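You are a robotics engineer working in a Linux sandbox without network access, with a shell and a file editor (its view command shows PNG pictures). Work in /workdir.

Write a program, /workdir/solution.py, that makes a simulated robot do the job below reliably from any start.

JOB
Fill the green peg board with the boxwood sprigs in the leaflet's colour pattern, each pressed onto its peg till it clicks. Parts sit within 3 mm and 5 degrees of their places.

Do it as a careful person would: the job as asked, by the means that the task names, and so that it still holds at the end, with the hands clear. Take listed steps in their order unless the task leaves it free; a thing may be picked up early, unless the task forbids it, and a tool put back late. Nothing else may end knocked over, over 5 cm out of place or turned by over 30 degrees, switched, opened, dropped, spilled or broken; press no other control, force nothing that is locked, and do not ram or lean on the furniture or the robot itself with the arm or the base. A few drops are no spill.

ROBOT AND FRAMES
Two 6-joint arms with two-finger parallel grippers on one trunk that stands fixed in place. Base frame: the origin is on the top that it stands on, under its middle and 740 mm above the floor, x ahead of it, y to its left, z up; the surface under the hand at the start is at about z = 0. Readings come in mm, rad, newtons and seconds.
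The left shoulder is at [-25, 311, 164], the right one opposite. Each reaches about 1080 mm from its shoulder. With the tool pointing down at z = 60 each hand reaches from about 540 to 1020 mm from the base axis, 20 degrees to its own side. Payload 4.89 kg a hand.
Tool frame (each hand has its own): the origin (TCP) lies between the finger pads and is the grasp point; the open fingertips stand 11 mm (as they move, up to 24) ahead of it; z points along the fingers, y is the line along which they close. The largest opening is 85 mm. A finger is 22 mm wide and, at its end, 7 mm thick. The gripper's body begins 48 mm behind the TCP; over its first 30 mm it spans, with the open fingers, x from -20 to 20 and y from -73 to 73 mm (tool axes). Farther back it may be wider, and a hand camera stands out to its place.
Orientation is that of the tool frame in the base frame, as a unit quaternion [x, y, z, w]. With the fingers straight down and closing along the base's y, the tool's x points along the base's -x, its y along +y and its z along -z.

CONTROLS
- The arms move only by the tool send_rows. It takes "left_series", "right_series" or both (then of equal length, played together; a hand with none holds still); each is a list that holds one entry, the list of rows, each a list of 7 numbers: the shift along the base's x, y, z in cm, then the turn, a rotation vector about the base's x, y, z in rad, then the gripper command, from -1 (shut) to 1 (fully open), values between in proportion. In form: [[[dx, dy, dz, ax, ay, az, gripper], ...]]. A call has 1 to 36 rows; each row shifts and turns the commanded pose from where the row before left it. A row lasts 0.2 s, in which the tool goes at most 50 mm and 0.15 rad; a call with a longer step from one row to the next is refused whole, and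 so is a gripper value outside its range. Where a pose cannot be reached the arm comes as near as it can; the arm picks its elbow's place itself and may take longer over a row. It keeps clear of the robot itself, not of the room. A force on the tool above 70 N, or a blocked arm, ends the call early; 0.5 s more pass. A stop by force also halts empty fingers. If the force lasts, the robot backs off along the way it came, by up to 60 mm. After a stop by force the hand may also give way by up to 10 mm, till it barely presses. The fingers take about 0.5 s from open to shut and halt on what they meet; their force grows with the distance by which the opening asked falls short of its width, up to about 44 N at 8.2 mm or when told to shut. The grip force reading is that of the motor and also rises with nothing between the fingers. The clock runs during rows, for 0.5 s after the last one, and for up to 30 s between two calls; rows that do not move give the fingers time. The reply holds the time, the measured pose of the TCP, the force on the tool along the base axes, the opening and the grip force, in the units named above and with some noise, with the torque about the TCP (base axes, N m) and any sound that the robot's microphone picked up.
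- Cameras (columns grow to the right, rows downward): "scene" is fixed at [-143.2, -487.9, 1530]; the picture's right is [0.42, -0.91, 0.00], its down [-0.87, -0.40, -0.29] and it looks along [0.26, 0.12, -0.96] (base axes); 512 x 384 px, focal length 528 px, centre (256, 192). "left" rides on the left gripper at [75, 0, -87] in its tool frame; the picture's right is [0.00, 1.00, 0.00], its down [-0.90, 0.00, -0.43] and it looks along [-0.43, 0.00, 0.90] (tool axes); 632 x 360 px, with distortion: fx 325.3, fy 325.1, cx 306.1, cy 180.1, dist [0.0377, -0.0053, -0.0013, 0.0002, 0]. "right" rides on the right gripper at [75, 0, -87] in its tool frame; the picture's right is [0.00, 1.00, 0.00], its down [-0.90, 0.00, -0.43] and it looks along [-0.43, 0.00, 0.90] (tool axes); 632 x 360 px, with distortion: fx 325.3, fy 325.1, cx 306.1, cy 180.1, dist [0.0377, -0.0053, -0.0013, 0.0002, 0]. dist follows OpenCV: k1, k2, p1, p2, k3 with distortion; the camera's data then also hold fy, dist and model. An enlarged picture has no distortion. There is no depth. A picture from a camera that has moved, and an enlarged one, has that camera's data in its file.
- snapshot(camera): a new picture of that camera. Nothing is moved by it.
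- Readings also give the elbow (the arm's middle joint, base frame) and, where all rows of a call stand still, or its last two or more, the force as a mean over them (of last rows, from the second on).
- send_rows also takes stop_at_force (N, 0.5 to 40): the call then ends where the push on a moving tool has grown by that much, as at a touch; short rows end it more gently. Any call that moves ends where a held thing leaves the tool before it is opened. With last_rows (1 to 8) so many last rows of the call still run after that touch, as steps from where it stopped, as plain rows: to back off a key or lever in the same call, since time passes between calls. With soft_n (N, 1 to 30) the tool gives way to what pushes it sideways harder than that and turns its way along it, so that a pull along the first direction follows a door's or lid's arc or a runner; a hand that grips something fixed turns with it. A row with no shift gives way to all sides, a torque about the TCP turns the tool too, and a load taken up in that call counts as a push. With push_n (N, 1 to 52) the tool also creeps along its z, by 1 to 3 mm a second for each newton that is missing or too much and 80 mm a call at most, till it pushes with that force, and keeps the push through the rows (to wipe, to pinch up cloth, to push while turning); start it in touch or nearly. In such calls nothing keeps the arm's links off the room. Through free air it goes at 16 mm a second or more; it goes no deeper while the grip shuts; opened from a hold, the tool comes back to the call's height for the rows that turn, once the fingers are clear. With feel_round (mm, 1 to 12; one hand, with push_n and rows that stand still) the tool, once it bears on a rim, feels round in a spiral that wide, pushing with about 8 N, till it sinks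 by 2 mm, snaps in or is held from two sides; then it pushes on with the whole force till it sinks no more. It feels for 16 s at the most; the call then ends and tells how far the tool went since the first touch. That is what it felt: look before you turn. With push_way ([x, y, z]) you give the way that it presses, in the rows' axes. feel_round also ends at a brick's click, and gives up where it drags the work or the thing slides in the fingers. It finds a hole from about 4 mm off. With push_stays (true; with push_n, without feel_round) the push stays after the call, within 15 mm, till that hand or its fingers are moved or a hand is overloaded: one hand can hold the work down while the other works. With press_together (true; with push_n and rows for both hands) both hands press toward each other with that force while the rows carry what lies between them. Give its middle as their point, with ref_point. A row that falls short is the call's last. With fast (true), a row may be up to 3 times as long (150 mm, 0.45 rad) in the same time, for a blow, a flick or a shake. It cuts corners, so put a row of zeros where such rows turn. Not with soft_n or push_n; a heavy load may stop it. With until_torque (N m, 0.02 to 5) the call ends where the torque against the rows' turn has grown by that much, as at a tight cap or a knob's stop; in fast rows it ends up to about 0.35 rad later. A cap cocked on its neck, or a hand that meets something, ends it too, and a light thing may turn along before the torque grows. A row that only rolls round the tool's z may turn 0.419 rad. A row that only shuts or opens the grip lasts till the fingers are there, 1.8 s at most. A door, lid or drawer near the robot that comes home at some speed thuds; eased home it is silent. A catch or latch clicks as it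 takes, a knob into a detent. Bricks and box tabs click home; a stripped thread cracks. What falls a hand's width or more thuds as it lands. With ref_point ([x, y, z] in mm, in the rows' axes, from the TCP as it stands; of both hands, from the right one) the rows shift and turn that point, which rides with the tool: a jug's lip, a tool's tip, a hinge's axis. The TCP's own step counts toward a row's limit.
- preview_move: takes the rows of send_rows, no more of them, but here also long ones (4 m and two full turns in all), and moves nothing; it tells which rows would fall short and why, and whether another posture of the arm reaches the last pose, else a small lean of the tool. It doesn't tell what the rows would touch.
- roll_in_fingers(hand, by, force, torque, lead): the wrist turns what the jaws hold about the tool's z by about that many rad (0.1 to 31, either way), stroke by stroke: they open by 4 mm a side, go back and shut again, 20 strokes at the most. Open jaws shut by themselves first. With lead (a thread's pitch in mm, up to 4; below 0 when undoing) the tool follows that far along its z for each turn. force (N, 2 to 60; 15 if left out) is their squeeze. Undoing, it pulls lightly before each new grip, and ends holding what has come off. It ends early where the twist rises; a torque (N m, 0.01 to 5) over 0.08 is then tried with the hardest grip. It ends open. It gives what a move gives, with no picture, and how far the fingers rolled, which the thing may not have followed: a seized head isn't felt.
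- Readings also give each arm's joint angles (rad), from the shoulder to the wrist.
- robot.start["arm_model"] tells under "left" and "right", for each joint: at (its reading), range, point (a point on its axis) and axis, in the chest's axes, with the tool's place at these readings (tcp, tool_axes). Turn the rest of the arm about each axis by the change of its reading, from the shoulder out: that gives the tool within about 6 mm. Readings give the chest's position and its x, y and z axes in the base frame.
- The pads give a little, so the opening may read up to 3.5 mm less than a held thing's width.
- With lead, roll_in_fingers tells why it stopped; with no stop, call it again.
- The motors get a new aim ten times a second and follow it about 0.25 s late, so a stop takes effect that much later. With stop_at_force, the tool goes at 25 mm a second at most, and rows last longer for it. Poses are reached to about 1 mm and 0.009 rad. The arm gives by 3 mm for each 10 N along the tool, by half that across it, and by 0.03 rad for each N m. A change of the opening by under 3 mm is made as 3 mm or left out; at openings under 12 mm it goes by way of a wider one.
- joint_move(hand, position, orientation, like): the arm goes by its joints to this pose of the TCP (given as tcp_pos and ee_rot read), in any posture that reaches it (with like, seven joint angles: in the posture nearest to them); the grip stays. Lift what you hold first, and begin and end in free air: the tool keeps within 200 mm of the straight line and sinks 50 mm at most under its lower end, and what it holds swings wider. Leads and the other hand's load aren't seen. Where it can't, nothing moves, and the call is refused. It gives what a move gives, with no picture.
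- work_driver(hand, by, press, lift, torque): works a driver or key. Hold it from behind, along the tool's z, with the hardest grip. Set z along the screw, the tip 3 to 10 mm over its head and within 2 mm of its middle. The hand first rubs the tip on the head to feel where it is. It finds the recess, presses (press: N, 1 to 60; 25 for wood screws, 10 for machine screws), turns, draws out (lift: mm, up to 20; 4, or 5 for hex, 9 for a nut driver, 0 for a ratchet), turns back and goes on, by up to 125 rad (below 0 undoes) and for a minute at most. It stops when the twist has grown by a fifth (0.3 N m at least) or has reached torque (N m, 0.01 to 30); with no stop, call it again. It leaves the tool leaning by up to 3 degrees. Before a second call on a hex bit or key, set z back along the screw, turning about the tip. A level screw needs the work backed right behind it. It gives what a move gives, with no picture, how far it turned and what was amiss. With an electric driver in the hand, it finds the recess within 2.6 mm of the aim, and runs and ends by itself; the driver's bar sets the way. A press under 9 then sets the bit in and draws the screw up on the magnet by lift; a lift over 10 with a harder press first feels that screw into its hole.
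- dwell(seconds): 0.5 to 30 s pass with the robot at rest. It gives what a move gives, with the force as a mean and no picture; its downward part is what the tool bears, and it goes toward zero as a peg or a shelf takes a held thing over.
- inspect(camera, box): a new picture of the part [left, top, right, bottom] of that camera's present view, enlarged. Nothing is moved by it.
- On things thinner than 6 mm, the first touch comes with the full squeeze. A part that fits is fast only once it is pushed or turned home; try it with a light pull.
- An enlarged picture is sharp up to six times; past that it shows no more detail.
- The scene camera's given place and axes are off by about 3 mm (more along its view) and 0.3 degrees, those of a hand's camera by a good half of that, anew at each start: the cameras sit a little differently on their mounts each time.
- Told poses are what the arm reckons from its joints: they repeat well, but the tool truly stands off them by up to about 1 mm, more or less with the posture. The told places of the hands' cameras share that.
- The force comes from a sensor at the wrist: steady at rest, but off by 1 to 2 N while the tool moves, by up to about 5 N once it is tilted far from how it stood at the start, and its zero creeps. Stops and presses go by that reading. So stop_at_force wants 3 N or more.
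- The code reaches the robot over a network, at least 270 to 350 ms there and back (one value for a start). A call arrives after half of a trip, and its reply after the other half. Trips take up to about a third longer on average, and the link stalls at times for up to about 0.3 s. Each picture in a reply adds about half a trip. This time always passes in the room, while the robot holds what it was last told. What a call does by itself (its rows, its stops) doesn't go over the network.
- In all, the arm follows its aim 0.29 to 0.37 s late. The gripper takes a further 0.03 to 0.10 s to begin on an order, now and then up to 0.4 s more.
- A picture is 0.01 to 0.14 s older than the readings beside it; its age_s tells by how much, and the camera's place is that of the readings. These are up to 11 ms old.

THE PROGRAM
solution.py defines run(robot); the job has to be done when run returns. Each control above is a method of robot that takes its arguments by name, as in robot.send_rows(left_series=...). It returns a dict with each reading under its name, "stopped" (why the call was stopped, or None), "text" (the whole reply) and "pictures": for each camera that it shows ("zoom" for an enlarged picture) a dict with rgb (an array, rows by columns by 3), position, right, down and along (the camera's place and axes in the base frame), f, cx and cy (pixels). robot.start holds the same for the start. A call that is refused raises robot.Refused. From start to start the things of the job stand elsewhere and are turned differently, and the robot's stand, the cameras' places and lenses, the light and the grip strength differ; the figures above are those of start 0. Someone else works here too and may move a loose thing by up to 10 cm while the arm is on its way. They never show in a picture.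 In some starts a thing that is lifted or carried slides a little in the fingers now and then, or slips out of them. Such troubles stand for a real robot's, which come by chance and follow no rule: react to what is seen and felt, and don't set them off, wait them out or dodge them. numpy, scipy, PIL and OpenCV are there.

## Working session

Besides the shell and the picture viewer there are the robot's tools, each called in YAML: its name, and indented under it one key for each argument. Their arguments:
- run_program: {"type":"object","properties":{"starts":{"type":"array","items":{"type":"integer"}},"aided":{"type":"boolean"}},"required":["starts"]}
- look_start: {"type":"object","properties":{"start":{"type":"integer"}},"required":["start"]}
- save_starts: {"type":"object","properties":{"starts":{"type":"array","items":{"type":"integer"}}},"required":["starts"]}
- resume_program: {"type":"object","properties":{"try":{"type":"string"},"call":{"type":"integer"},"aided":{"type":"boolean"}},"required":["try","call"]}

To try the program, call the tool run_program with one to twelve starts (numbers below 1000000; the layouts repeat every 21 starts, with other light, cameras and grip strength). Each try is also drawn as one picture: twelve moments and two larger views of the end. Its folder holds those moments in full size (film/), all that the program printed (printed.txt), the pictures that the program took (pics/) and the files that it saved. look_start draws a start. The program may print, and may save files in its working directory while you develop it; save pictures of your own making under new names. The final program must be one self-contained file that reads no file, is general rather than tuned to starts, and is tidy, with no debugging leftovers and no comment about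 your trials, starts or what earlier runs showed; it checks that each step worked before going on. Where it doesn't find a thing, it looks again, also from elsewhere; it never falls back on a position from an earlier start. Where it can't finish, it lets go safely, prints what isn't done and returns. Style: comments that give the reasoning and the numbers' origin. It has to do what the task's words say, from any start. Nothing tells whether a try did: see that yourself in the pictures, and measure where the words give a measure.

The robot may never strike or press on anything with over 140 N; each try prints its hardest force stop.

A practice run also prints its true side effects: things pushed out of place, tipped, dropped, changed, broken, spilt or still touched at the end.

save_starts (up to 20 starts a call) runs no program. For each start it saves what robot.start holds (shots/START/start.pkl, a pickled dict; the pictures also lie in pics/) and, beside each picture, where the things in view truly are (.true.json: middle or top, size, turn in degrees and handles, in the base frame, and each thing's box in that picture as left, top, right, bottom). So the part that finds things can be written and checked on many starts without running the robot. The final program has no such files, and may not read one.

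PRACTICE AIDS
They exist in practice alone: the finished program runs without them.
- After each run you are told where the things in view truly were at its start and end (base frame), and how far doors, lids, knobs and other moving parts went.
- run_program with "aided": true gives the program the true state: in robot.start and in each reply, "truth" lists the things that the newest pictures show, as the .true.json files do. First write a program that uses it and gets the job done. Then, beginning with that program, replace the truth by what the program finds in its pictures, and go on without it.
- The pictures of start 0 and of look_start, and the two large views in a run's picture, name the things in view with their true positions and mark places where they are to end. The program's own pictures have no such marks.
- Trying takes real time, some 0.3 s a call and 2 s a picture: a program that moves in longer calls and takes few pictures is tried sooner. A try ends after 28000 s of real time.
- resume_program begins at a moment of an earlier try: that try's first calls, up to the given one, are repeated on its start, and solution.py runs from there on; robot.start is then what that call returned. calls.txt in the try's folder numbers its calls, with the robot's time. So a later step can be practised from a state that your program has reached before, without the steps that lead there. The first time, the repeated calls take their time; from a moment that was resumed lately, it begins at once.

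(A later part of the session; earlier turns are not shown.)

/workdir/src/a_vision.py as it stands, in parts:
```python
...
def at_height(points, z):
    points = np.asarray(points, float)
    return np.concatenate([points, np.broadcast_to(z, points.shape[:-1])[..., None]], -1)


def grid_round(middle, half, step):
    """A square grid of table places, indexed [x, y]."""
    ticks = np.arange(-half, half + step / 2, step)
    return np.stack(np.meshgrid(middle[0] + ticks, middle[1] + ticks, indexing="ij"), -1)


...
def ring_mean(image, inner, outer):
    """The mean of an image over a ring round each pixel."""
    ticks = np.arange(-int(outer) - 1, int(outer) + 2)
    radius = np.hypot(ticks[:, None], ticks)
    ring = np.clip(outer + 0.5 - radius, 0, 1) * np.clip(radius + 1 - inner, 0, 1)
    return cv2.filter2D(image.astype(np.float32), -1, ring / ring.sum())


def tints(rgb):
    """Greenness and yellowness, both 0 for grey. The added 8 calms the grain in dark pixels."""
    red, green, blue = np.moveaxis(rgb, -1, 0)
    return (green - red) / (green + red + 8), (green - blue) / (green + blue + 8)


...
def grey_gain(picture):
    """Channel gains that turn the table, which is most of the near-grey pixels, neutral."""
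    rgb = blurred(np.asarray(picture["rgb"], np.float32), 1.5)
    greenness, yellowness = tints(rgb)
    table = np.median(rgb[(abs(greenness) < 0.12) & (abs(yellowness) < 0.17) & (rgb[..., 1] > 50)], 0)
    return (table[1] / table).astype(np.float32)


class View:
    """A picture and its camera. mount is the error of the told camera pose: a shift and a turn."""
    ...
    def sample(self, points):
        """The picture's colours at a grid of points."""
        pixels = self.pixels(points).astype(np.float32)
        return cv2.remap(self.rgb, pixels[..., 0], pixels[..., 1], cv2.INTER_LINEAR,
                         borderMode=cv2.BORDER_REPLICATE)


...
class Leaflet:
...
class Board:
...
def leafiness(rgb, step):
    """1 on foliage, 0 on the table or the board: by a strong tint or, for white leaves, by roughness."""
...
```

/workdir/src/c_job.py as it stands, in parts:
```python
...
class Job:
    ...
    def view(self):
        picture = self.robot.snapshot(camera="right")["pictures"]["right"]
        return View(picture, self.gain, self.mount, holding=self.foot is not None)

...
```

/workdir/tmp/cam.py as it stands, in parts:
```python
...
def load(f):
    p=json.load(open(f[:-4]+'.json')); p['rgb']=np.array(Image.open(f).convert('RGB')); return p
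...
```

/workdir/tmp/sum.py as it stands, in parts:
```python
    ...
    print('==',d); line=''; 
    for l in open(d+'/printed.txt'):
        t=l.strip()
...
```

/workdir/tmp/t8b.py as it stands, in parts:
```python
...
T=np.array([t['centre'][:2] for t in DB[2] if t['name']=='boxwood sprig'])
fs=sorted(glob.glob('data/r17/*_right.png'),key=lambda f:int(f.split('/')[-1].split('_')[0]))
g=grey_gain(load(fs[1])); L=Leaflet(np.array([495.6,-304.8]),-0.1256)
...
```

run_program:
  starts: [5,7,0]
  aided: true

```text
start 5: the program ran to its end; ended at 2030 s after 1208 calls; force stops 0; side effects: none; picture: runs/018_start5/film.png
truly, at the start (base frame, mm): boxwood sprig middle [467.0, -572.0, 23.0], turned -174.0 degrees; boxwood sprig middle [434.0, -663.0, 23.0], turned -167.0 degrees; boxwood sprig middle [80.0, -306.0, 23.0], turned -87.0 degrees; boxwood sprig middle [350.0, -580.0, 23.0], turned 0.0 degrees; boxwood sprig middle [246.0, -688.0, 23.0], turned -23.0 degrees; boxwood sprig middle [383.0, -181.0, 23.0], turned -70.0 degrees; boxwood sprig middle [333.0, -671.0, 23.0], turned 74.0 degrees; boxwood sprig middle [290.0, -789.0, 23.0], turned 11.0 degrees; boxwood sprig middle [553.0, -627.0, 23.0], turned 134.0 degrees; boxwood sprig middle [566.0, -780.0, 23.0], turned -2.0 degrees; boxwood sprig middle [143.0, -669.0, 23.0], turned -155.0 degrees; boxwood sprig middle [93.0, -781.0, 23.0], turned 101.0 degrees; boxwood sprig middle [284.0, -51.0, 23.0], turned -26.0 degrees; boxwood sprig middle [387.0, -809.0, 23.0], turned -4.0 degrees; boxwood sprig middle [221.0, -596.0, 23.0], turned -178.0 degrees; boxwood sprig middle [186.0, -29.0, 23.0], turned -70.0 degrees
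truly, at the end (base frame, mm): boxwood sprig middle [269.0, -312.0, 39.0], turned -125.0 degrees; boxwood sprig middle [363.0, -483.0, 39.0], turned -146.0 degrees; boxwood sprig middle [316.0, -340.0, 39.0], turned 36.0 degrees; boxwood sprig middle [383.0, -181.0, 23.0], turned -70.0 degrees; boxwood sprig middle [222.0, -454.0, 39.0], turned 106.0 degrees; boxwood sprig middle [363.0, -426.0, 39.0], turned 69.0 degrees; boxwood sprig middle [269.0, -369.0, 39.0], turned 169.0 degrees; boxwood sprig middle [269.0, -426.0, 39.0], turned 33.0 degrees; boxwood sprig middle [363.0, -369.0, 39.0], turned -75.0 degrees; boxwood sprig middle [222.0, -340.0, 39.0], turned -148.0 degrees; boxwood sprig middle [222.0, -397.0, 39.0], turned -76.0 degrees; boxwood sprig middle [316.0, -454.0, 39.0], turned 38.0 degrees; boxwood sprig middle [175.0, -369.0, 39.0], turned -110.0 degrees; boxwood sprig middle [363.0, -312.0, 39.0], turned -121.0 degrees; boxwood sprig middle [175.0, -483.0, 39.0], turned 18.0 degrees; boxwood sprig middle [269.0, -483.0, 39.0], turned -54.0 degrees

start 7: the program ran to its end; ended at 1562 s after 965 calls; force stops 0; side effects: none; picture: runs/018_start7/film.png
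truly, at the start (base frame, mm): boxwood sprig middle [504.0, -430.0, 23.0], turned -177.0 degrees; boxwood sprig middle [425.0, -591.0, 23.0], turned 162.0 degrees; boxwood sprig middle [122.0, 202.0, 23.0], turned -126.0 degrees; boxwood sprig middle [344.0, -430.0, 23.0], turned 23.0 degrees; boxwood sprig middle [434.0, -424.0, 23.0], turned -4.0 degrees; boxwood sprig middle [310.0, -15.0, 23.0], turned -152.0 degrees; boxwood sprig middle [456.0, -510.0, 23.0], turned -167.0 degrees; boxwood sprig middle [638.0, -440.0, 23.0], turned -5.0 degrees; boxwood sprig middle [344.0, -593.0, 23.0], turned -30.0 degrees; boxwood sprig middle [658.0, -548.0, 23.0], turned -35.0 degrees; boxwood sprig middle [590.0, 127.0, 23.0], turned 138.0 degrees; boxwood sprig middle [561.0, -563.0, 23.0], turned 129.0 degrees; boxwood sprig middle [153.0, 20.0, 23.0], turned 20.0 degrees; boxwood sprig middle [421.0, 57.0, 23.0], turned 12.0 degrees; boxwood sprig middle [405.0, -57.0, 23.0], turned 171.0 degrees; boxwood leaflet middle [599.0, -170.0, 133.0], turned -90.0 degrees
truly, at the end (base frame, mm): boxwood sprig middle [418.0, -328.0, 39.0], turned -158.0 degrees; boxwood sprig middle [324.0, -329.0, 39.0], turned -151.0 degrees; boxwood sprig middle [122.0, 202.0, 23.0], turned -126.0 degrees; boxwood sprig middle [229.0, -215.0, 39.0], turned 78.0 degrees; boxwood sprig middle [276.0, -186.0, 39.0], turned 39.0 degrees; boxwood sprig middle [310.0, -15.0, 23.0], turned -152.0 degrees; boxwood sprig middle [370.0, -300.0, 39.0], turned -131.0 degrees; boxwood sprig middle [417.0, -271.0, 39.0], turned -21.0 degrees; boxwood sprig middle [323.0, -272.0, 39.0], turned 30.0 degrees; boxwood sprig middle [370.0, -186.0, 39.0], turned 49.0 degrees; boxwood sprig middle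 [323.0, -158.0, 39.0], turned -143.0 degrees; boxwood sprig middle [323.0, -215.0, 39.0], turned -96.0 degrees; boxwood sprig middle [590.0, 127.0, 23.0], turned 138.0 degrees; boxwood sprig middle [276.0, -300.0, 39.0], turned 174.0 degrees; boxwood sprig middle [417.0, -214.0, 39.0], turned -158.0 degrees; boxwood sprig middle [229.0, -272.0, 39.0], turned -21.0 degrees

start 0: the program ran to its end; ended at 1184 s after 700 calls; force stops 0; side effects: none; picture: runs/018_start0/film.png
truly, at the start (base frame, mm): boxwood sprig middle [515.0, -553.0, 23.0], turned -155.0 degrees; boxwood sprig middle [438.0, -662.0, 23.0], turned 134.0 degrees; boxwood sprig middle [421.0, -29.0, 23.0], turned -145.0 degrees; boxwood sprig middle [344.0, -530.0, 23.0], turned 23.0 degrees; boxwood sprig middle [324.0, -613.0, 23.0], turned -97.0 degrees; boxwood sprig middle [314.0, 53.0, 23.0], turned -164.0 degrees; boxwood sprig middle [431.0, -546.0, 23.0], turned -56.0 degrees; boxwood sprig middle [228.0, -661.0, 23.0], turned 84.0 degrees; boxwood sprig middle [352.0, -722.0, 23.0], turned -30.0 degrees; boxwood sprig middle [551.0, -633.0, 23.0], turned 165.0 degrees; boxwood sprig middle [98.0, -727.0, 23.0], turned 40.0 degrees; boxwood sprig middle [191.0, -30.0, 23.0], turned 21.0 degrees; boxwood sprig middle [633.0, -656.0, 23.0], turned -64.0 degrees; boxwood sprig middle [247.0, -557.0, 23.0], turned 160.0 degrees; boxwood sprig middle [552.0, 12.0, 23.0], turned 63.0 degrees; boxwood sprig middle [422.0, -137.0, 23.0], turned -48.0 degrees
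truly, at the end (base frame, mm): boxwood sprig middle [418.0, -433.0, 39.0], turned -136.0 degrees; boxwood sprig middle [418.0, -376.0, 39.0], turned 173.0 degrees; boxwood sprig middle [417.0, -319.0, 39.0], turned -171.0 degrees; boxwood sprig middle [230.0, -435.0, 39.0], turned 42.0 degrees; boxwood sprig middle [276.0, -292.0, 39.0], turned -29.0 degrees; boxwood sprig middle [314.0, 53.0, 23.0], turned -164.0 degrees; boxwood sprig middle [323.0, -263.0, 39.0], turned 167.0 degrees; boxwood sprig middle [323.0, -320.0, 39.0], turned 50.0 degrees; boxwood sprig middle [370.0, -291.0, 39.0], turned -146.0 degrees; boxwood sprig middle [417.0, -262.0, 39.0], turned -57.0 degrees; boxwood sprig middle [324.0, -434.0, 39.0], turned -173.0 degrees; boxwood sprig middle [229.0, -264.0, 39.0], turned 125.0 degrees; boxwood sprig middle [229.0, -321.0, 39.0], turned -51.0 degrees; peg board middle [323.0, -348.0, 14.0], turned -89.0 degrees; boxwood leaflet middle [598.0, -275.0, 133.0], turned -90.0 degrees; coupling ring middle [399.0, 385.0, 9.0], turned 90.0 degrees
```

```bash
cd /workdir; python3 tmp/sum.py runs/018_* | cut -c1-300
```

```text
== runs/018_start0
< prepare None Board(  ([ 324.26, -345.14]), yaw= (-0.0015035501743941727)) Leaflet(  ([ 508.46, -275.46]), yaw= (-0.00893517327398692)) mount [ 0.1 -2.25 1.99] [0.01 0.02 0.01] ggggywygyygywygggg n=18 [yellow[ 98. -728.] s=0.92 f=0, green[ 156. -564.] s=0.80 
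fill 12: Lwhite[191. -33.] T [-0.56 -0. 0.5 ] lean0.00 dev [ 0.36 -0.12] probes1(-0.1,0.8) snap@7.1 homeT
fill 5: LFalse white[312. 52.] LFalse white[312. 52.] LFalse white[312. 52.] LFalse white[312. 52.] LFalse white[312. 52.] LFalse white[312. 52.] LFalse white[312. 52.] LFalse white[312. 52.] LFalse white[312. 52.] LFalse white[312. 52.] LFalse white[312. 52.] LFalse white[312. 52.]
fill 13: Lyellow[ 634. -655.] T [-0.08 -0. 1.1 ] lean0.00 dev [0.37 0.34] probes1(0.6,-0.2) snap@16.2 homeT
fill 11: Lyellow[ 352. -721.] Tfail Tfail Lyellow[ 325. -613.] T [-0.14 -0. -0.5 ] lean0.00 dev [-0.13 -1. ] probes1(-0.6,0.7) snap@16.0 homeT
fill 9: Lyellow[ 431. -546.] T [-0.16 0. -0. ] lean0.00 dev [-0.13 -0.36] probes1(-0.5,0.9) snap@7.3 homeT
fill 8: Lyellow[ 270. -708.] T [-0.46 -0. -0.2 ] lean0.00 dev [-0.29 -0.72] probes1(-1.1,1.4) snap@17.5 homeT
fill 6: Lyellow[ 98. -728.] T [ 0.21 -0. -0.6 ] lean0.00 dev [-0.53 -0.13] probes1(0.6,-0.3) snap@13.2 homeT
fill 4: Lyellow[ 552. -632.] T [-0.3 -0. 0.1] lean0.00 dev [-0.51 -1.17] probes1(-1.1,-0.2) snap@27.1 homeT
fill 17: Lgreen[ 344. -530.] T [-0.03 -0. 0.79] lean0.26 dev [-1.45 -1.25] probes2(1.4,0.0) snap@6.8 homeT
fill 16: Lgreen[ 80. 129.] Tfail T [-1.24 -0. 1. ] PUT STOP#491: stopped in row 17 (right hand): t Lgreen[200. 102.] T [-0.32 -0. 0.81] lean0.26 dev [-0.17 -0.07] probes1(-0.9,-0.5) snap@7.9 homeT
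fill 15: Lgreen[ 422. -137.] T [-0.13 0. 0.56] lean0.26 dev [-0.84 -1.3 ] probes1(-0.7,-0.6) snap@7.2 homeT
fill 14: Lgreen[552. 11.] T [ 0.41 -0. 1.3 ] lean0.00 dev [0. 0.] probes1(-0.6,0.7) snap@8.2 homeT
fill 10: Lgreen[ 248. -557.] T [ 0.17 -0. 0.7 ] lean0.00 dev [-0.07 -0.17] probes1(-1.0,0.5) snap@16.6 homeT
fill 7: Lgreen[ 229. -662.] T [ 0.28 -0. 1.4 ] lean0.00 dev [-0.47 -1.43] probes1(-0.2,1.2) snap@16.8 homeT
fill 3: Lgreen[ 516. -554.] T [ 0.42 -0. 1.8 ] lean0.00 dev [-0.94 -0.05] probes1(0.3,1.0) snap@16.2 homeT
fill 2: Lgreen[ 438. -662.] T [-0.2 0. 0.7] lean0.00 dev [ 0.38 -0.08] probes1(-0.0,0.3) snap@14.8 homeT
fill 1: Lgreen[422. -28.] T [0.11 0. 0.6 ] lean0.00 dev [ 0.38 -0.56] probes1(0.2,-0.2) snap@14.7 homeT
fill 0: Lgreen[ 155. -565.] Tfail T [-0.94 0. 0.14] PUT STOP#676: stopped in row 17 (right hand): t Lgreen[ 220. -640.] T [-0.4 0. -0.1] lean0.00 dev [ 0.21 -1.21] probes1(-0.9,1.4) snap@15.6 homeT
 Not done: 1 pegs have no sprig.
 REAL 1192 cpu 27
== runs/018_start5
< prepare None Board(  ([ 274.57, -394.98]), yaw= (0.0017186816941570922)) Leaflet(  ([ 464.16, -310.68]), yaw= (0.004330763149830514)) mount [-0.25 -0.29 -0.73] [-0.27 0.08 0.06] ggggywygyygywygggg n=17 [yellow[ 94. -782.] s=0.95 f=0, green[ 144. -670.] s=0.7
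fill 12: Lwhite[284. -53.] T [-0.65 0. 0.39] lean0.49 dev [-0.46 -0.32] probes1(0.5,0.0) snap@11.3 homeT
fill 5: LFalse white[ 380. -188.] LFalse white[ 380. -186.] LFalse white[ 380. -188.] LFalse white[ 380. -188.] LFalse white[ 380. -188.] LFalse white[ 380. -188.] LFalse white[ 382. -186.] LFalse white[ 380. -188.] LFalse white[ 380. -188.] LFalse white[ 380. -188.] LFalse white[ 380. -186.] LFalse
fill 13: Lyellow[ 246. -686.] Tfail Tfail Lyellow[ 334. -671.] T [-0.26 -0. -0.19] lean0.26 dev [-0.93 0.16] probes1(-0.2,-0.1) snap@9.1 homeT
fill 11: Lyellow[ 94. -780.] T [-0.33 -0. -0.42] lean0.26 dev [-0.16 -1.02] probes1(0.0,-0.4) snap@17.0 homeT
fill 9: Lyellow[ 567. -779.] T [ 0.74 -0. 0.3 ] lean0.00 dev [ 0.49 -0.27] probes1(2.1,0.1) snap@9.0 homeT
fill 8: Lyellow[ 555. -626.] T [ 0.01 -0. 0.1 ] lean0.00 dev [ 1.02 -0.52] probes1(0.8,-1.7) snap@7.0 homeT
fill 6: Lyellow[ 388. -810.] T [ 0.07 -0. 0.2 ] lean0.00 dev [0.99 0.12] probes1(-0.6,-0.9) snap@8.2 homeT
fill 4: LFalse yellow[ 246. -686.] Lyellow[ 280. -630.] T [-0.06 -0. 0.3 ] lean0.00 dev [ 1.36 -0.58] probes1(0.1,-0.4) snap@16.3 homeT
fill 16: Lgreen[ 222. -596.] T [0.28 0. 0.27] lean1.08 dev [ 1.38 -0.31] probes1(-2.5,0.6) homeF PUT STOP#748: stopped in row 17 (right hand): t Lgreen[ 271. -625.] T [ 0.23 0. -0.12] lean1.08 dev [-0.06 -0.04] PUT Lgreen[ 266. -622.] T [-0.37 0. 0.04] lean1.08 dev [-0.14 0.31] PUT Lgreen[ 266. -623
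fill 15: Lgreen[ 265. -622.] T [ 0.26 0. -0.14] lean0.87 dev [ 0.47 -0.56] probes1(-0.2,0.5) snap@12.2 homeT
fill 17: Lgreen[ 192. -134.] T [ 0.2 0. -0.46] lean0.66 dev [-0.34 0.97] probes1(-1.0,0.3) snap@8.4 homeT
fill 14: Lgreen[ 350. -580.] T [ 0.2 0. -0.41] lean0.49 dev [ 0.81 -0.1 ] probes1(-1.0,0.4) snap@19.9 homeT
fill 10: Lgreen[293. 38.] T [-0.25 0. -0.2 ] lean0.00 dev [-0.52 0.68] probes7(-0.3,-2.0) snap@8.6 homeT
fill 7: Lgreen[ 468. -573.] T [-0.45 0. -0.3 ] lean0.00 dev [ 0.98 -1.37] probes1(-0.7,-0.2) snap@17.5 homeT
fill 2: Lgreen[ 291. -789.] T [0.41 0. 0.6 ] lean0.00 dev [ 0.62 -0.73] probes1(-0.4,0.9) snap@16.9 homeT
fill 1: Lgreen[ 143. -669.] T [0.45 0. 0.6 ] lean0.00 dev [ 0.64 -1.07] probes1(-1.0,0.3) snap@8.3 homeT
fill 3: Lgreen[ 435. -664.] T [0.25 0. 1.1 ] lean0.00 dev [ 1.12 -0.14] probes1(-0.4,0.6) snap@8.5 homeT
fill 0: Lgreen[188. -28.] T [0.32 0. 1. ] lean0.00 dev [ 0.95 -0.55] probes1(-0.0,-0.1) snap@7.7 homeT
 Not done: 2 pegs have no sprig.
 REAL 2132 cpu 53
== runs/018_start7
< prepare None Board(  ([ 324.36, -244.46]), yaw= (-0.002948019099779007)) Leaflet(  ([ 507.18, -172.09]), yaw= (0.0011287611912387725)) mount [ 1.08 -2.65 0.74] [-0.17 0.17 0.04] ggggywygyygywygggg n=16 [green[154. 20.] s=0.79 f=0, yellow[ 166. -544.] s=0.98 
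fill 12: LFalse white[308. -16.] LFalse white[308. -14.] LFalse white[308. -16.] LFalse white[308. -16.] LFalse white[308. -16.] LFalse white[308. -14.] LFalse white[308. -16.] LFalse white[308. -16.] LFalse white[308. -14.] LFalse white[308. -16.] LFalse white[308. -14.] LFalse white[308. -14.]
fill 5: LFalse white[308. -14.] LFalse white[308. -14.] LFalse white[308. -16.] LFalse white[308. -14.] LFalse white[308. -14.] LFalse white[308. -14.] LFalse white[308. -14.] LFalse white[308. -16.] LFalse white[308. -16.] LFalse white[308. -14.] LFalse white[308. -14.] LFalse white[308. -16.]
fill 13: Lyellow[ 562. -562.] T [0.38 0. 0.4 ] lean0.00 dev [0.48 0.02] probes1(1.5,-0.0) snap@16.9 homeT
fill 9: Lyellow[ 344. -592.] T [-0.12 0. 0.4 ] lean0.00 dev [ 0.15 -0.23] probes1(-0.1,0.8) snap@7.0 homeT
fill 11: Lyellow[ 434. -424.] T [ 0.03 -0. 0.9 ] lean0.00 dev [-0.09 -0.94] probes1(-0.4,1.7) snap@7.0 homeT
fill 6: Lyellow[ 457. -509.] T [-0.2 0. 1. ] lean0.00 dev [-0.21 0.38] probes1(-0.8,0.3) snap@19.0 homeT
fill 8: Lyellow[ 164. -544.] Tfail T [-0.1 0. 0.11] PUT STOP#627: stopped in row 17 (right hand): t Lyellow[ 321. -539.] T [ 0.05 -0. 0.4 ] lean0.00 dev [-0.72 -0.19] probes1(-0.3,0.5) snap@7.2 homeT
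fill 4: Lyellow[ 659. -547.] Tfail T [ 0.08 -0. 0.88] PUT STOP#660: stopped in row 17 (right hand): t Lyellow[ 641. -538.] Tfail T [-0.03 -0. 0.48] PUT STOP#672: stopped in row 17 (right hand): t Lyellow[ 640. -540.] T [ 0.04 -0. 0.1 ] lean0.00 dev [-1.38 0.21] probes1(0.2,0.9) snap@13.0 homeT
fill 17: Lgreen[406. -57.] T [ 0.2 -0. 0.96] lean0.26 dev [-1.05 -0.05] probes1(0.7,1.0) snap@11.8 homeT
fill 16: Lgreen[153. 20.] T [ 0.12 -0. 1.2 ] lean0.00 dev [-0.56 0.28] probes1(0.9,0.5) snap@10.0 homeT
fill 15: Lgreen[ 344. -430.] T [-0.08 -0. 1.5 ] lean0.00 dev [-0.7 -0.25] probes1(-0.4,0.3) snap@7.3 homeT
fill 10: Lgreen[ 426. -590.] T [ 0.18 -0. 1.7 ] lean0.00 dev [-0.42 0.91] probes1(0.6,0.8) snap@22.9 homeT
fill 14: Lgreen[421. 56.] T [ 0.15 -0. 1.6 ] lean0.00 dev [-0.53 -0.81] probes1(0.6,0.3) snap@16.3 homeT
fill 3: Lgreen[ 504. -430.] T [-0.28 0. 1.5 ] lean0.00 dev [-0.74 1.69] probes1(0.2,-1.1) snap@6.5 homeT
fill 7: Lgreen[ 244. -549.] Tfail T [0.15 0. 0.5 ] PUT STOP#834: stopped in row 17 (right hand): t Lgreen[ 301. -559.] T [ 0.01 -0. 0.3 ] lean0.00 dev [-0.84 -0.06] probes1(0.1,-0.9) snap@9.9 homeT
fill 2: Lgreen[ 639. -439.] Tfail T [0.49 0. 0.04] PUT STOP#867: stopped in row 17 (right hand): t Lgreen[ 618. -478.] T [ 0.51 -0. 0.3 ] lean0.00 dev [ 0.2 -0.19] probes1(0.3,0.2) snap@15.9 homeT
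fill 1: Lgreen[ 225. -441.] Tfail T [-0.63 -0. 0.04] PUT Lgreen[ 321. -499.] T [ 0.19 -0. -0.5 ] lean0.00 dev [-0.4 0.01] probes1(0.3,-0.3) snap@13.2 homeT
fill 0:
 Not done: 3 pegs have no sprig.
 REAL 1527 cpu 51
```

```bash
cd /workdir; for s in 0 5 7; do mkdir -p data/r18_$s; cp runs/018_start$s/pics/*_right.* runs/018_start$s/printed.txt data/r18_$s/; done
cat > tmp/dv.py <<'E'
import sys,glob,pickle,time,re,json; sys.path[:0]=['/workdir/tmp','/workdir/src']
from cam import load
from PIL import Image
import a_vision as A
from a_vision import *
np.set_printoptions(suppress=True,precision=2,linewidth=170)
DB=pickle.load(open('/workdir/data/truth.pkl','rb'))
def files(d): return sorted(glob.glob(d+'/*_right.png'),key=lambda f:int(f.split('/')[-1].split('_')[0]))[1:]
def ctx(d):
    t=[l for l in open(d+'/printed.txt') if l.startswith('< prepare')][0]
    n=[float(x) for x in re.findall(r'-?\d+\.\d*(?:e-?\d+)?',t.replace('float64',''))]
    return grey_gain(load(files(d)[0])),Board(np.array(n[:2]),n[2]),Leaflet(np.array(n[3:5]),n[5]),np.r_[n[6:9],np.radians(n[9:12])]
def snaps(d):
    """(file, context name, args) for every snapshot"""
    st=[];out=[];fs=files(d)
    for l in open(d+'/printed.txt'):
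        t=l.strip()
        if t.startswith('> '): st.append(t[2:])
        elif t.startswith('< '): st.pop()
        elif t.endswith('snapshot'): out.append((fs[len(out)] if len(out)<len(fs) else None,st[-1] if st else '',t.split()[0]))
    return out
E
cat > tmp/t9.py <<'E'
from dv import *
tiles=[]
for d in ('data/r17','data/r18_0','data/r18_5','data/r18_7'):
    g,B,L,m=ctx(d); done=set()
    for f,c,_ in snaps(d):
        if c.startswith('look_closely white'):
            p=np.array([float(x) for x in re.findall(r'-?\d+\.',c)[:2]]); k=tuple((p/30).round())
            if k in done: continue
            done.add(k); v=View(load(f),g,m); rgb=v.sample(at_height(grid_round(p,50,1.),16)); t,r=leafiness(rgb,1.)
            sc=ring_mean(r,0,25)-ring_mean(r,30,38); i,j=np.unravel_index(sc[30:70,30:70].argmax(),(40,40)); i+=30;j+=30
            print(d,p,sc[i,j].round(2),np.array(tints(ring_mean(rgb,0,17)[i,j])),(ring_mean(rgb[...,1],0,7)/ring_mean(rgb[...,1],10,17))[i,j].round(2))
            tiles.append(np.vstack([np.clip(rgb*1.5,0,255),np.dstack([r*255]*3)]).astype(np.uint8))
Image.fromarray(np.hstack(tiles)).resize((len(tiles)*202,404)).save('tmp/a.png')
E
PYTHONPATH=tmp python3 tmp/t9.py
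```

```text
Traceback (most recent call last):
  File "/workdir/tmp/t9.py", line 1, in <module>
    from dv import *
  File "/workdir/tmp/dv.py", line 2, in <module>
    from cam import load
  File "/workdir/tmp/cam.py", line 1, in <module>
    import numpy as np, cv2, json, glob
ModuleNotFoundError: No module named 'cv2'
```

View /workdir/tmp/a.png

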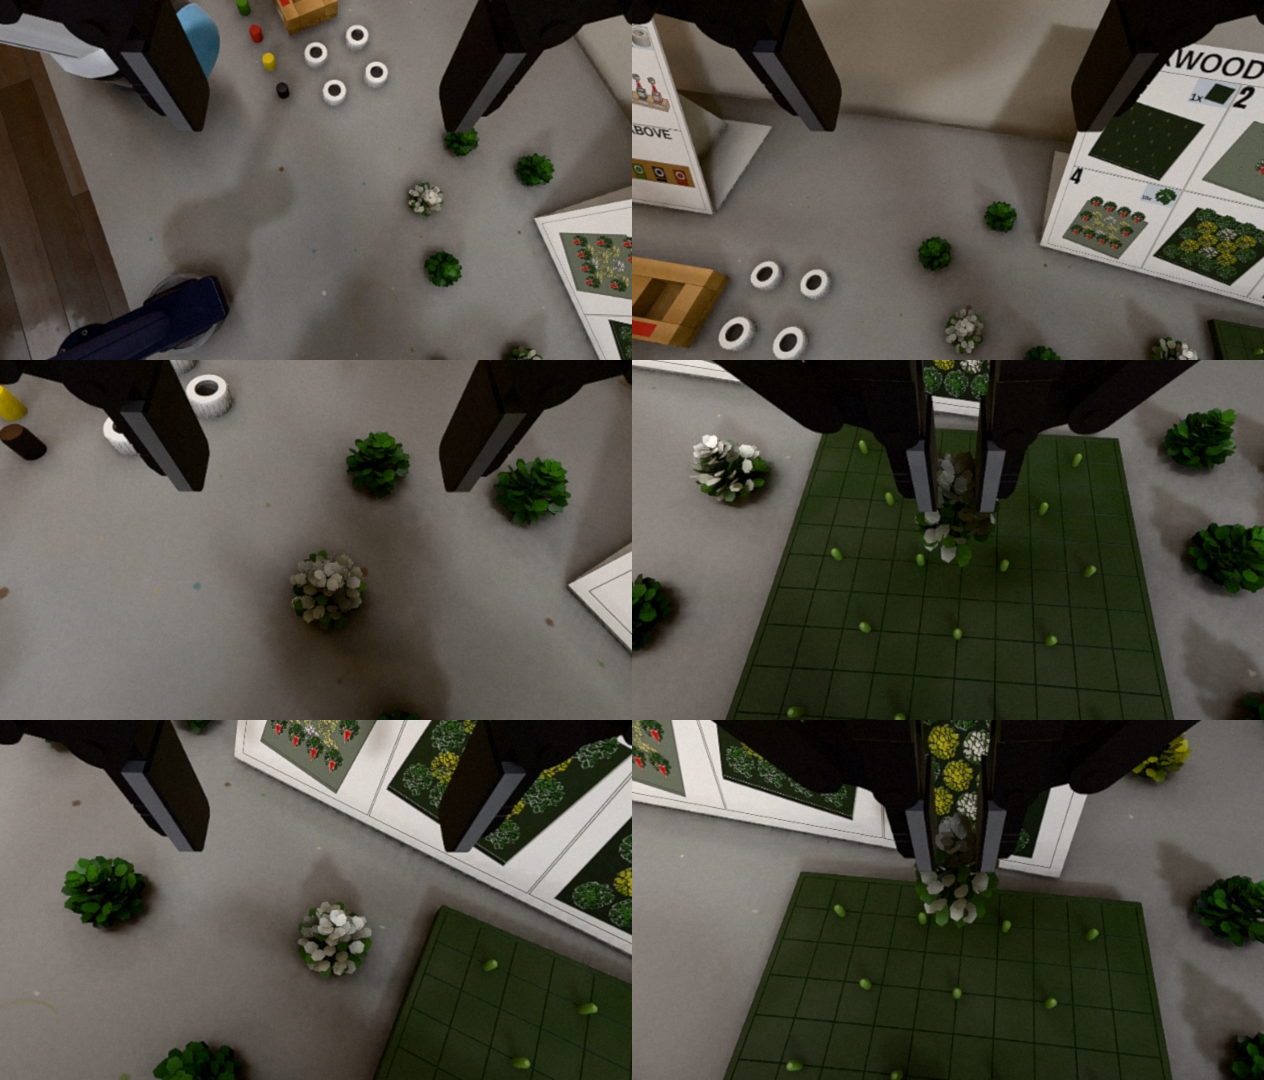

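```bash
cd /workdir; awk '/> fill 16/,/< fill/' data/r18_5/printed.txt | sed 's/  */ /g' | awk '/TRUE/{printf " %s",$0; next}{printf "\n%s",$0}' | sed 's/ T \[[^]]*\]//' | cut -c1-200 | sed -n '8,62p'
```

```text
 #722 snapshot  TRUE [221.0, -596.0, 23.0] tilt 0 yaw -178.0
 < look_closely True green[ 222. -596.] s=0.65 f=0
 > take green[ 222. -596.] s=0.65 f=0 generator
 #724 t=1117.0 n=15 [222.0, -595.0, 78.7] F [-0.5, -0.2, 1.1] w 48.5   TRUE [221.0, -596.0, 23.0] tilt 0 yaw -178.0
 #725 t=1119.1 n=6 [221.7, -595.1, 56.5] F [-0.3, 0.0, 1.0] w 48.5   TRUE [221.0, -596.0, 23.0] tilt 0 yaw -178.0
 #726 t=1120.9 n=2 [221.7, -595.1, 56.8] F [-0.9, 0.2, 1.6] w 17.5   TRUE [221.0, -596.0, 23.0] tilt 0 yaw -178.0
 #727 t=1122.5 n=2 [221.7, -595.1, 56.8] F [-0.7, 0.1, 0.9] w 38.5   TRUE [221.0, -596.0, 23.0] tilt 0 yaw -178.0
 #728 t=1126.6 n=16 [235.9, -606.3, 53.3] F [0.3, -0.4, -0.3] w 38.5   TRUE [221.0, -596.0, 23.0] tilt 0 yaw -178.0
 #729 t=1128.2 n=2 [235.9, -606.4, 53.4] F [0.5, -0.2, 0.2] w 17.2   TRUE [222.0, -595.0, 23.0] tilt 0 yaw -178.0
 < take True [0.28 0. 0.27] pose [ 222. -596. 0. -0.65 1.08]
 < fetch True 
 > plant 16 1.08
 > sight_peg 16 1.08
 #731 t=1132.3 n=14 [282.0, -408.5, 143.7] F [0.4, -0.2, 0.4] w 17.2   TRUE [284.0, -408.0, 108.0] tilt 34 yaw -127.0
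 #732 snapshot  TRUE [284.0, -408.0, 108.0] tilt 34 yaw -127.0
 < sight_peg [ 181.6 -424.15] dev [ 1.38 -0.31]
 #734 t=1135.9 n=9 [204.0, -421.6, 96.6] F [14.0, -0.5, 10.1] w 16.8   TRUE [181.0, -425.0, 69.0] tilt 20 yaw -132.0
 #735 t=1137.2 n=2 [202.4, -421.2, 95.5] F [22.6, -0.1, 11.5] w 16.8   TRUE [180.0, -425.0, 67.0] tilt 21 yaw -132.0
 #736 t=1138.6 n=2 [200.5, -421.8, 94.2] F [25.3, 0.9, 12.3] w 17.5   TRUE [179.0, -425.0, 67.0] tilt 21 yaw -132.0
 > feel_for_peg [ 181.6 -424.15] 0.14 1.08
 #737 t=1141.0 n=7 [202.2, -422.1, 85.4] F [29.9, -0.9, 15.6] w 17.5   TRUE [180.0, -425.0, 61.0] tilt 35 yaw -130.0
 #738 t=1143.8 n=9 [198.0, -422.3, 75.3] F [24.7, -2.7, 7.7] w 20.5   TRUE [173.0, -426.0, 53.0] tilt 56 yaw -120.0
 < feel_for_peg [ 179.11 -423.55 22.5 0.14 1.08] 
 > press_home [ 179.11 -423.55 22.5 0.14 1.08]
 #739 t=1145.9 n=6 [199.6, -421.7, 68.6] F [31.3, -0.8, 16.8] w 22.0   TRUE [173.0, -426.0, 48.0] tilt 67 yaw -109.0
 #740 t=1147.5 n=3 [199.8, -421.7, 65.8] F [30.5, -2.8, 18.6] w 22.0   TRUE [173.0, -426.0, 46.0] tilt 73 yaw -102.0
 #741 t=1149.0 n=3 [200.0, -421.7, 65.6] F [29.8, -2.6, 31.7] w 22.0   TRUE [173.0, -426.0, 46.0] tilt 74 yaw -101.0
 #742 t=1150.6 n=3 [200.1, -421.7, 65.5] F [27.3, -4.1, 42.4] w 22.0   TRUE [173.0, -426.0, 46.0] tilt 74 yaw -101.0
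 #743 t=1152.2 n=3 [200.3, -421.7, 65.4] F [26.8, -3.3, 57.7] w 22.0   TRUE [173.0, -426.0, 46.0] tilt 74 yaw -101.0
 #744 t=1154.8 n=8 [202.1, -421.6, 73.8] F [34.8, -1.3, 9.2] w 18.8   TRUE [179.0, -425.0, 50.0] tilt 57 yaw -118.0
 < press_home False 
 < plant False 
 > put_down green 1.08 1.08
 #746 t=1158.5 n=12 [267.2, -630.4, 125.1] F [0.7, 0.3, -0.3] w 17.2   TRUE [261.0, -625.0, 94.0] tilt 4 yaw 176.0
 #747 t=1159.9 n=2 [274.7, -629.4, 128.5] F [0.7, -0.2, -0.4] w 17.2   TRUE [269.0, -624.0, 98.0] tilt 4 yaw 176.0
 #748 t=1164.3 n=17 [274.7, -629.7, 54.7] F [0.8, -0.4, 0.1] w 17.2 STOP stopped in row 17 (right hand): the force on the tool changed by as much as was asked; the commanded pose now lies on the row's
 #749 t=1165.9 n=2 [274.7, -629.8, 54.6] F [1.0, -0.5, 0.1] w 38.0   TRUE [270.0, -625.0, 23.0] tilt 0 yaw 177.0
 #750 t=1167.7 n=4 [274.9, -629.8, 138.1] F [1.2, -0.2, -0.8] w 38.0   TRUE [270.0, -625.0, 23.0] tilt 0 yaw 177.0
 < put_down green[ 260. -620.] s=1.00 f=0 
 > choose green 1.08
 < choose green[ 260. -620.] s=1.00 f=0 
 > fetch green[ 260. -620.] s=1.00 f=0 green 1.08
 > look_closely green[ 260. -620.] s=1.00 f=0
 #752 t=1171.0 n=10 [264.6, -624.3, 141.7] F [-0.1, 0.1, 0.9] w 85.2   TRUE [270.0, -625.0, 23.0] tilt 0 yaw 177.0
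 #753 snapshot  TRUE [270.0, -625.0, 23.0] tilt 0 yaw 177.0
 < look_closely True green[ 271. -625.] s=0.69 f=0
 > take green[ 271. -625.] s=0.69 f=0 generator
 #755 t=1175.9 n=15 [270.8, -625.3, 78.2] F [-0.1, 0.4, 1.0] w 48.0   TRUE [270.0, -625.0, 23.0] tilt 0 yaw 177.0
 #756 t=1178.1 n=6 [270.8, -625.7, 56.5] F [-0.3, 0.3, 1.0] w 48.0   TRUE [270.0, -625.0, 23.0] tilt 0 yaw 177.0
 #757 t=1179.6 n=2 [270.8, -625.7, 56.8] F [-0.5, 0.0, 1.7] w 17.5   TRUE [271.0, -626.0, 23.0] tilt 0 yaw 177.0
 #758 t=1181.2 n=2 [270.8, -625.7, 56.8] F [-0.4, 0.2, 0.9] w 38.5   TRUE [271.0, -626.0, 23.0] tilt 0 yaw 177.0
 #759 t=1185.4 n=16 [286.0, -635.4, 53.2] F [0.6, -0.3, -0.1] w 38.5   TRUE [271.0, -626.0, 23.0] tilt 0 yaw 177.0
 #760 t=1187.0 n=2 [285.9, -635.4, 53.2] F [0.4, -0.5, 0.5] w 17.2   TRUE [271.0, -625.0, 23.0] tilt 0 yaw 176.0
 < take True [ 0.23 0. -0.12] pose [ 271. -625. 0. -0.6 1.08]
 < fetch True 
```

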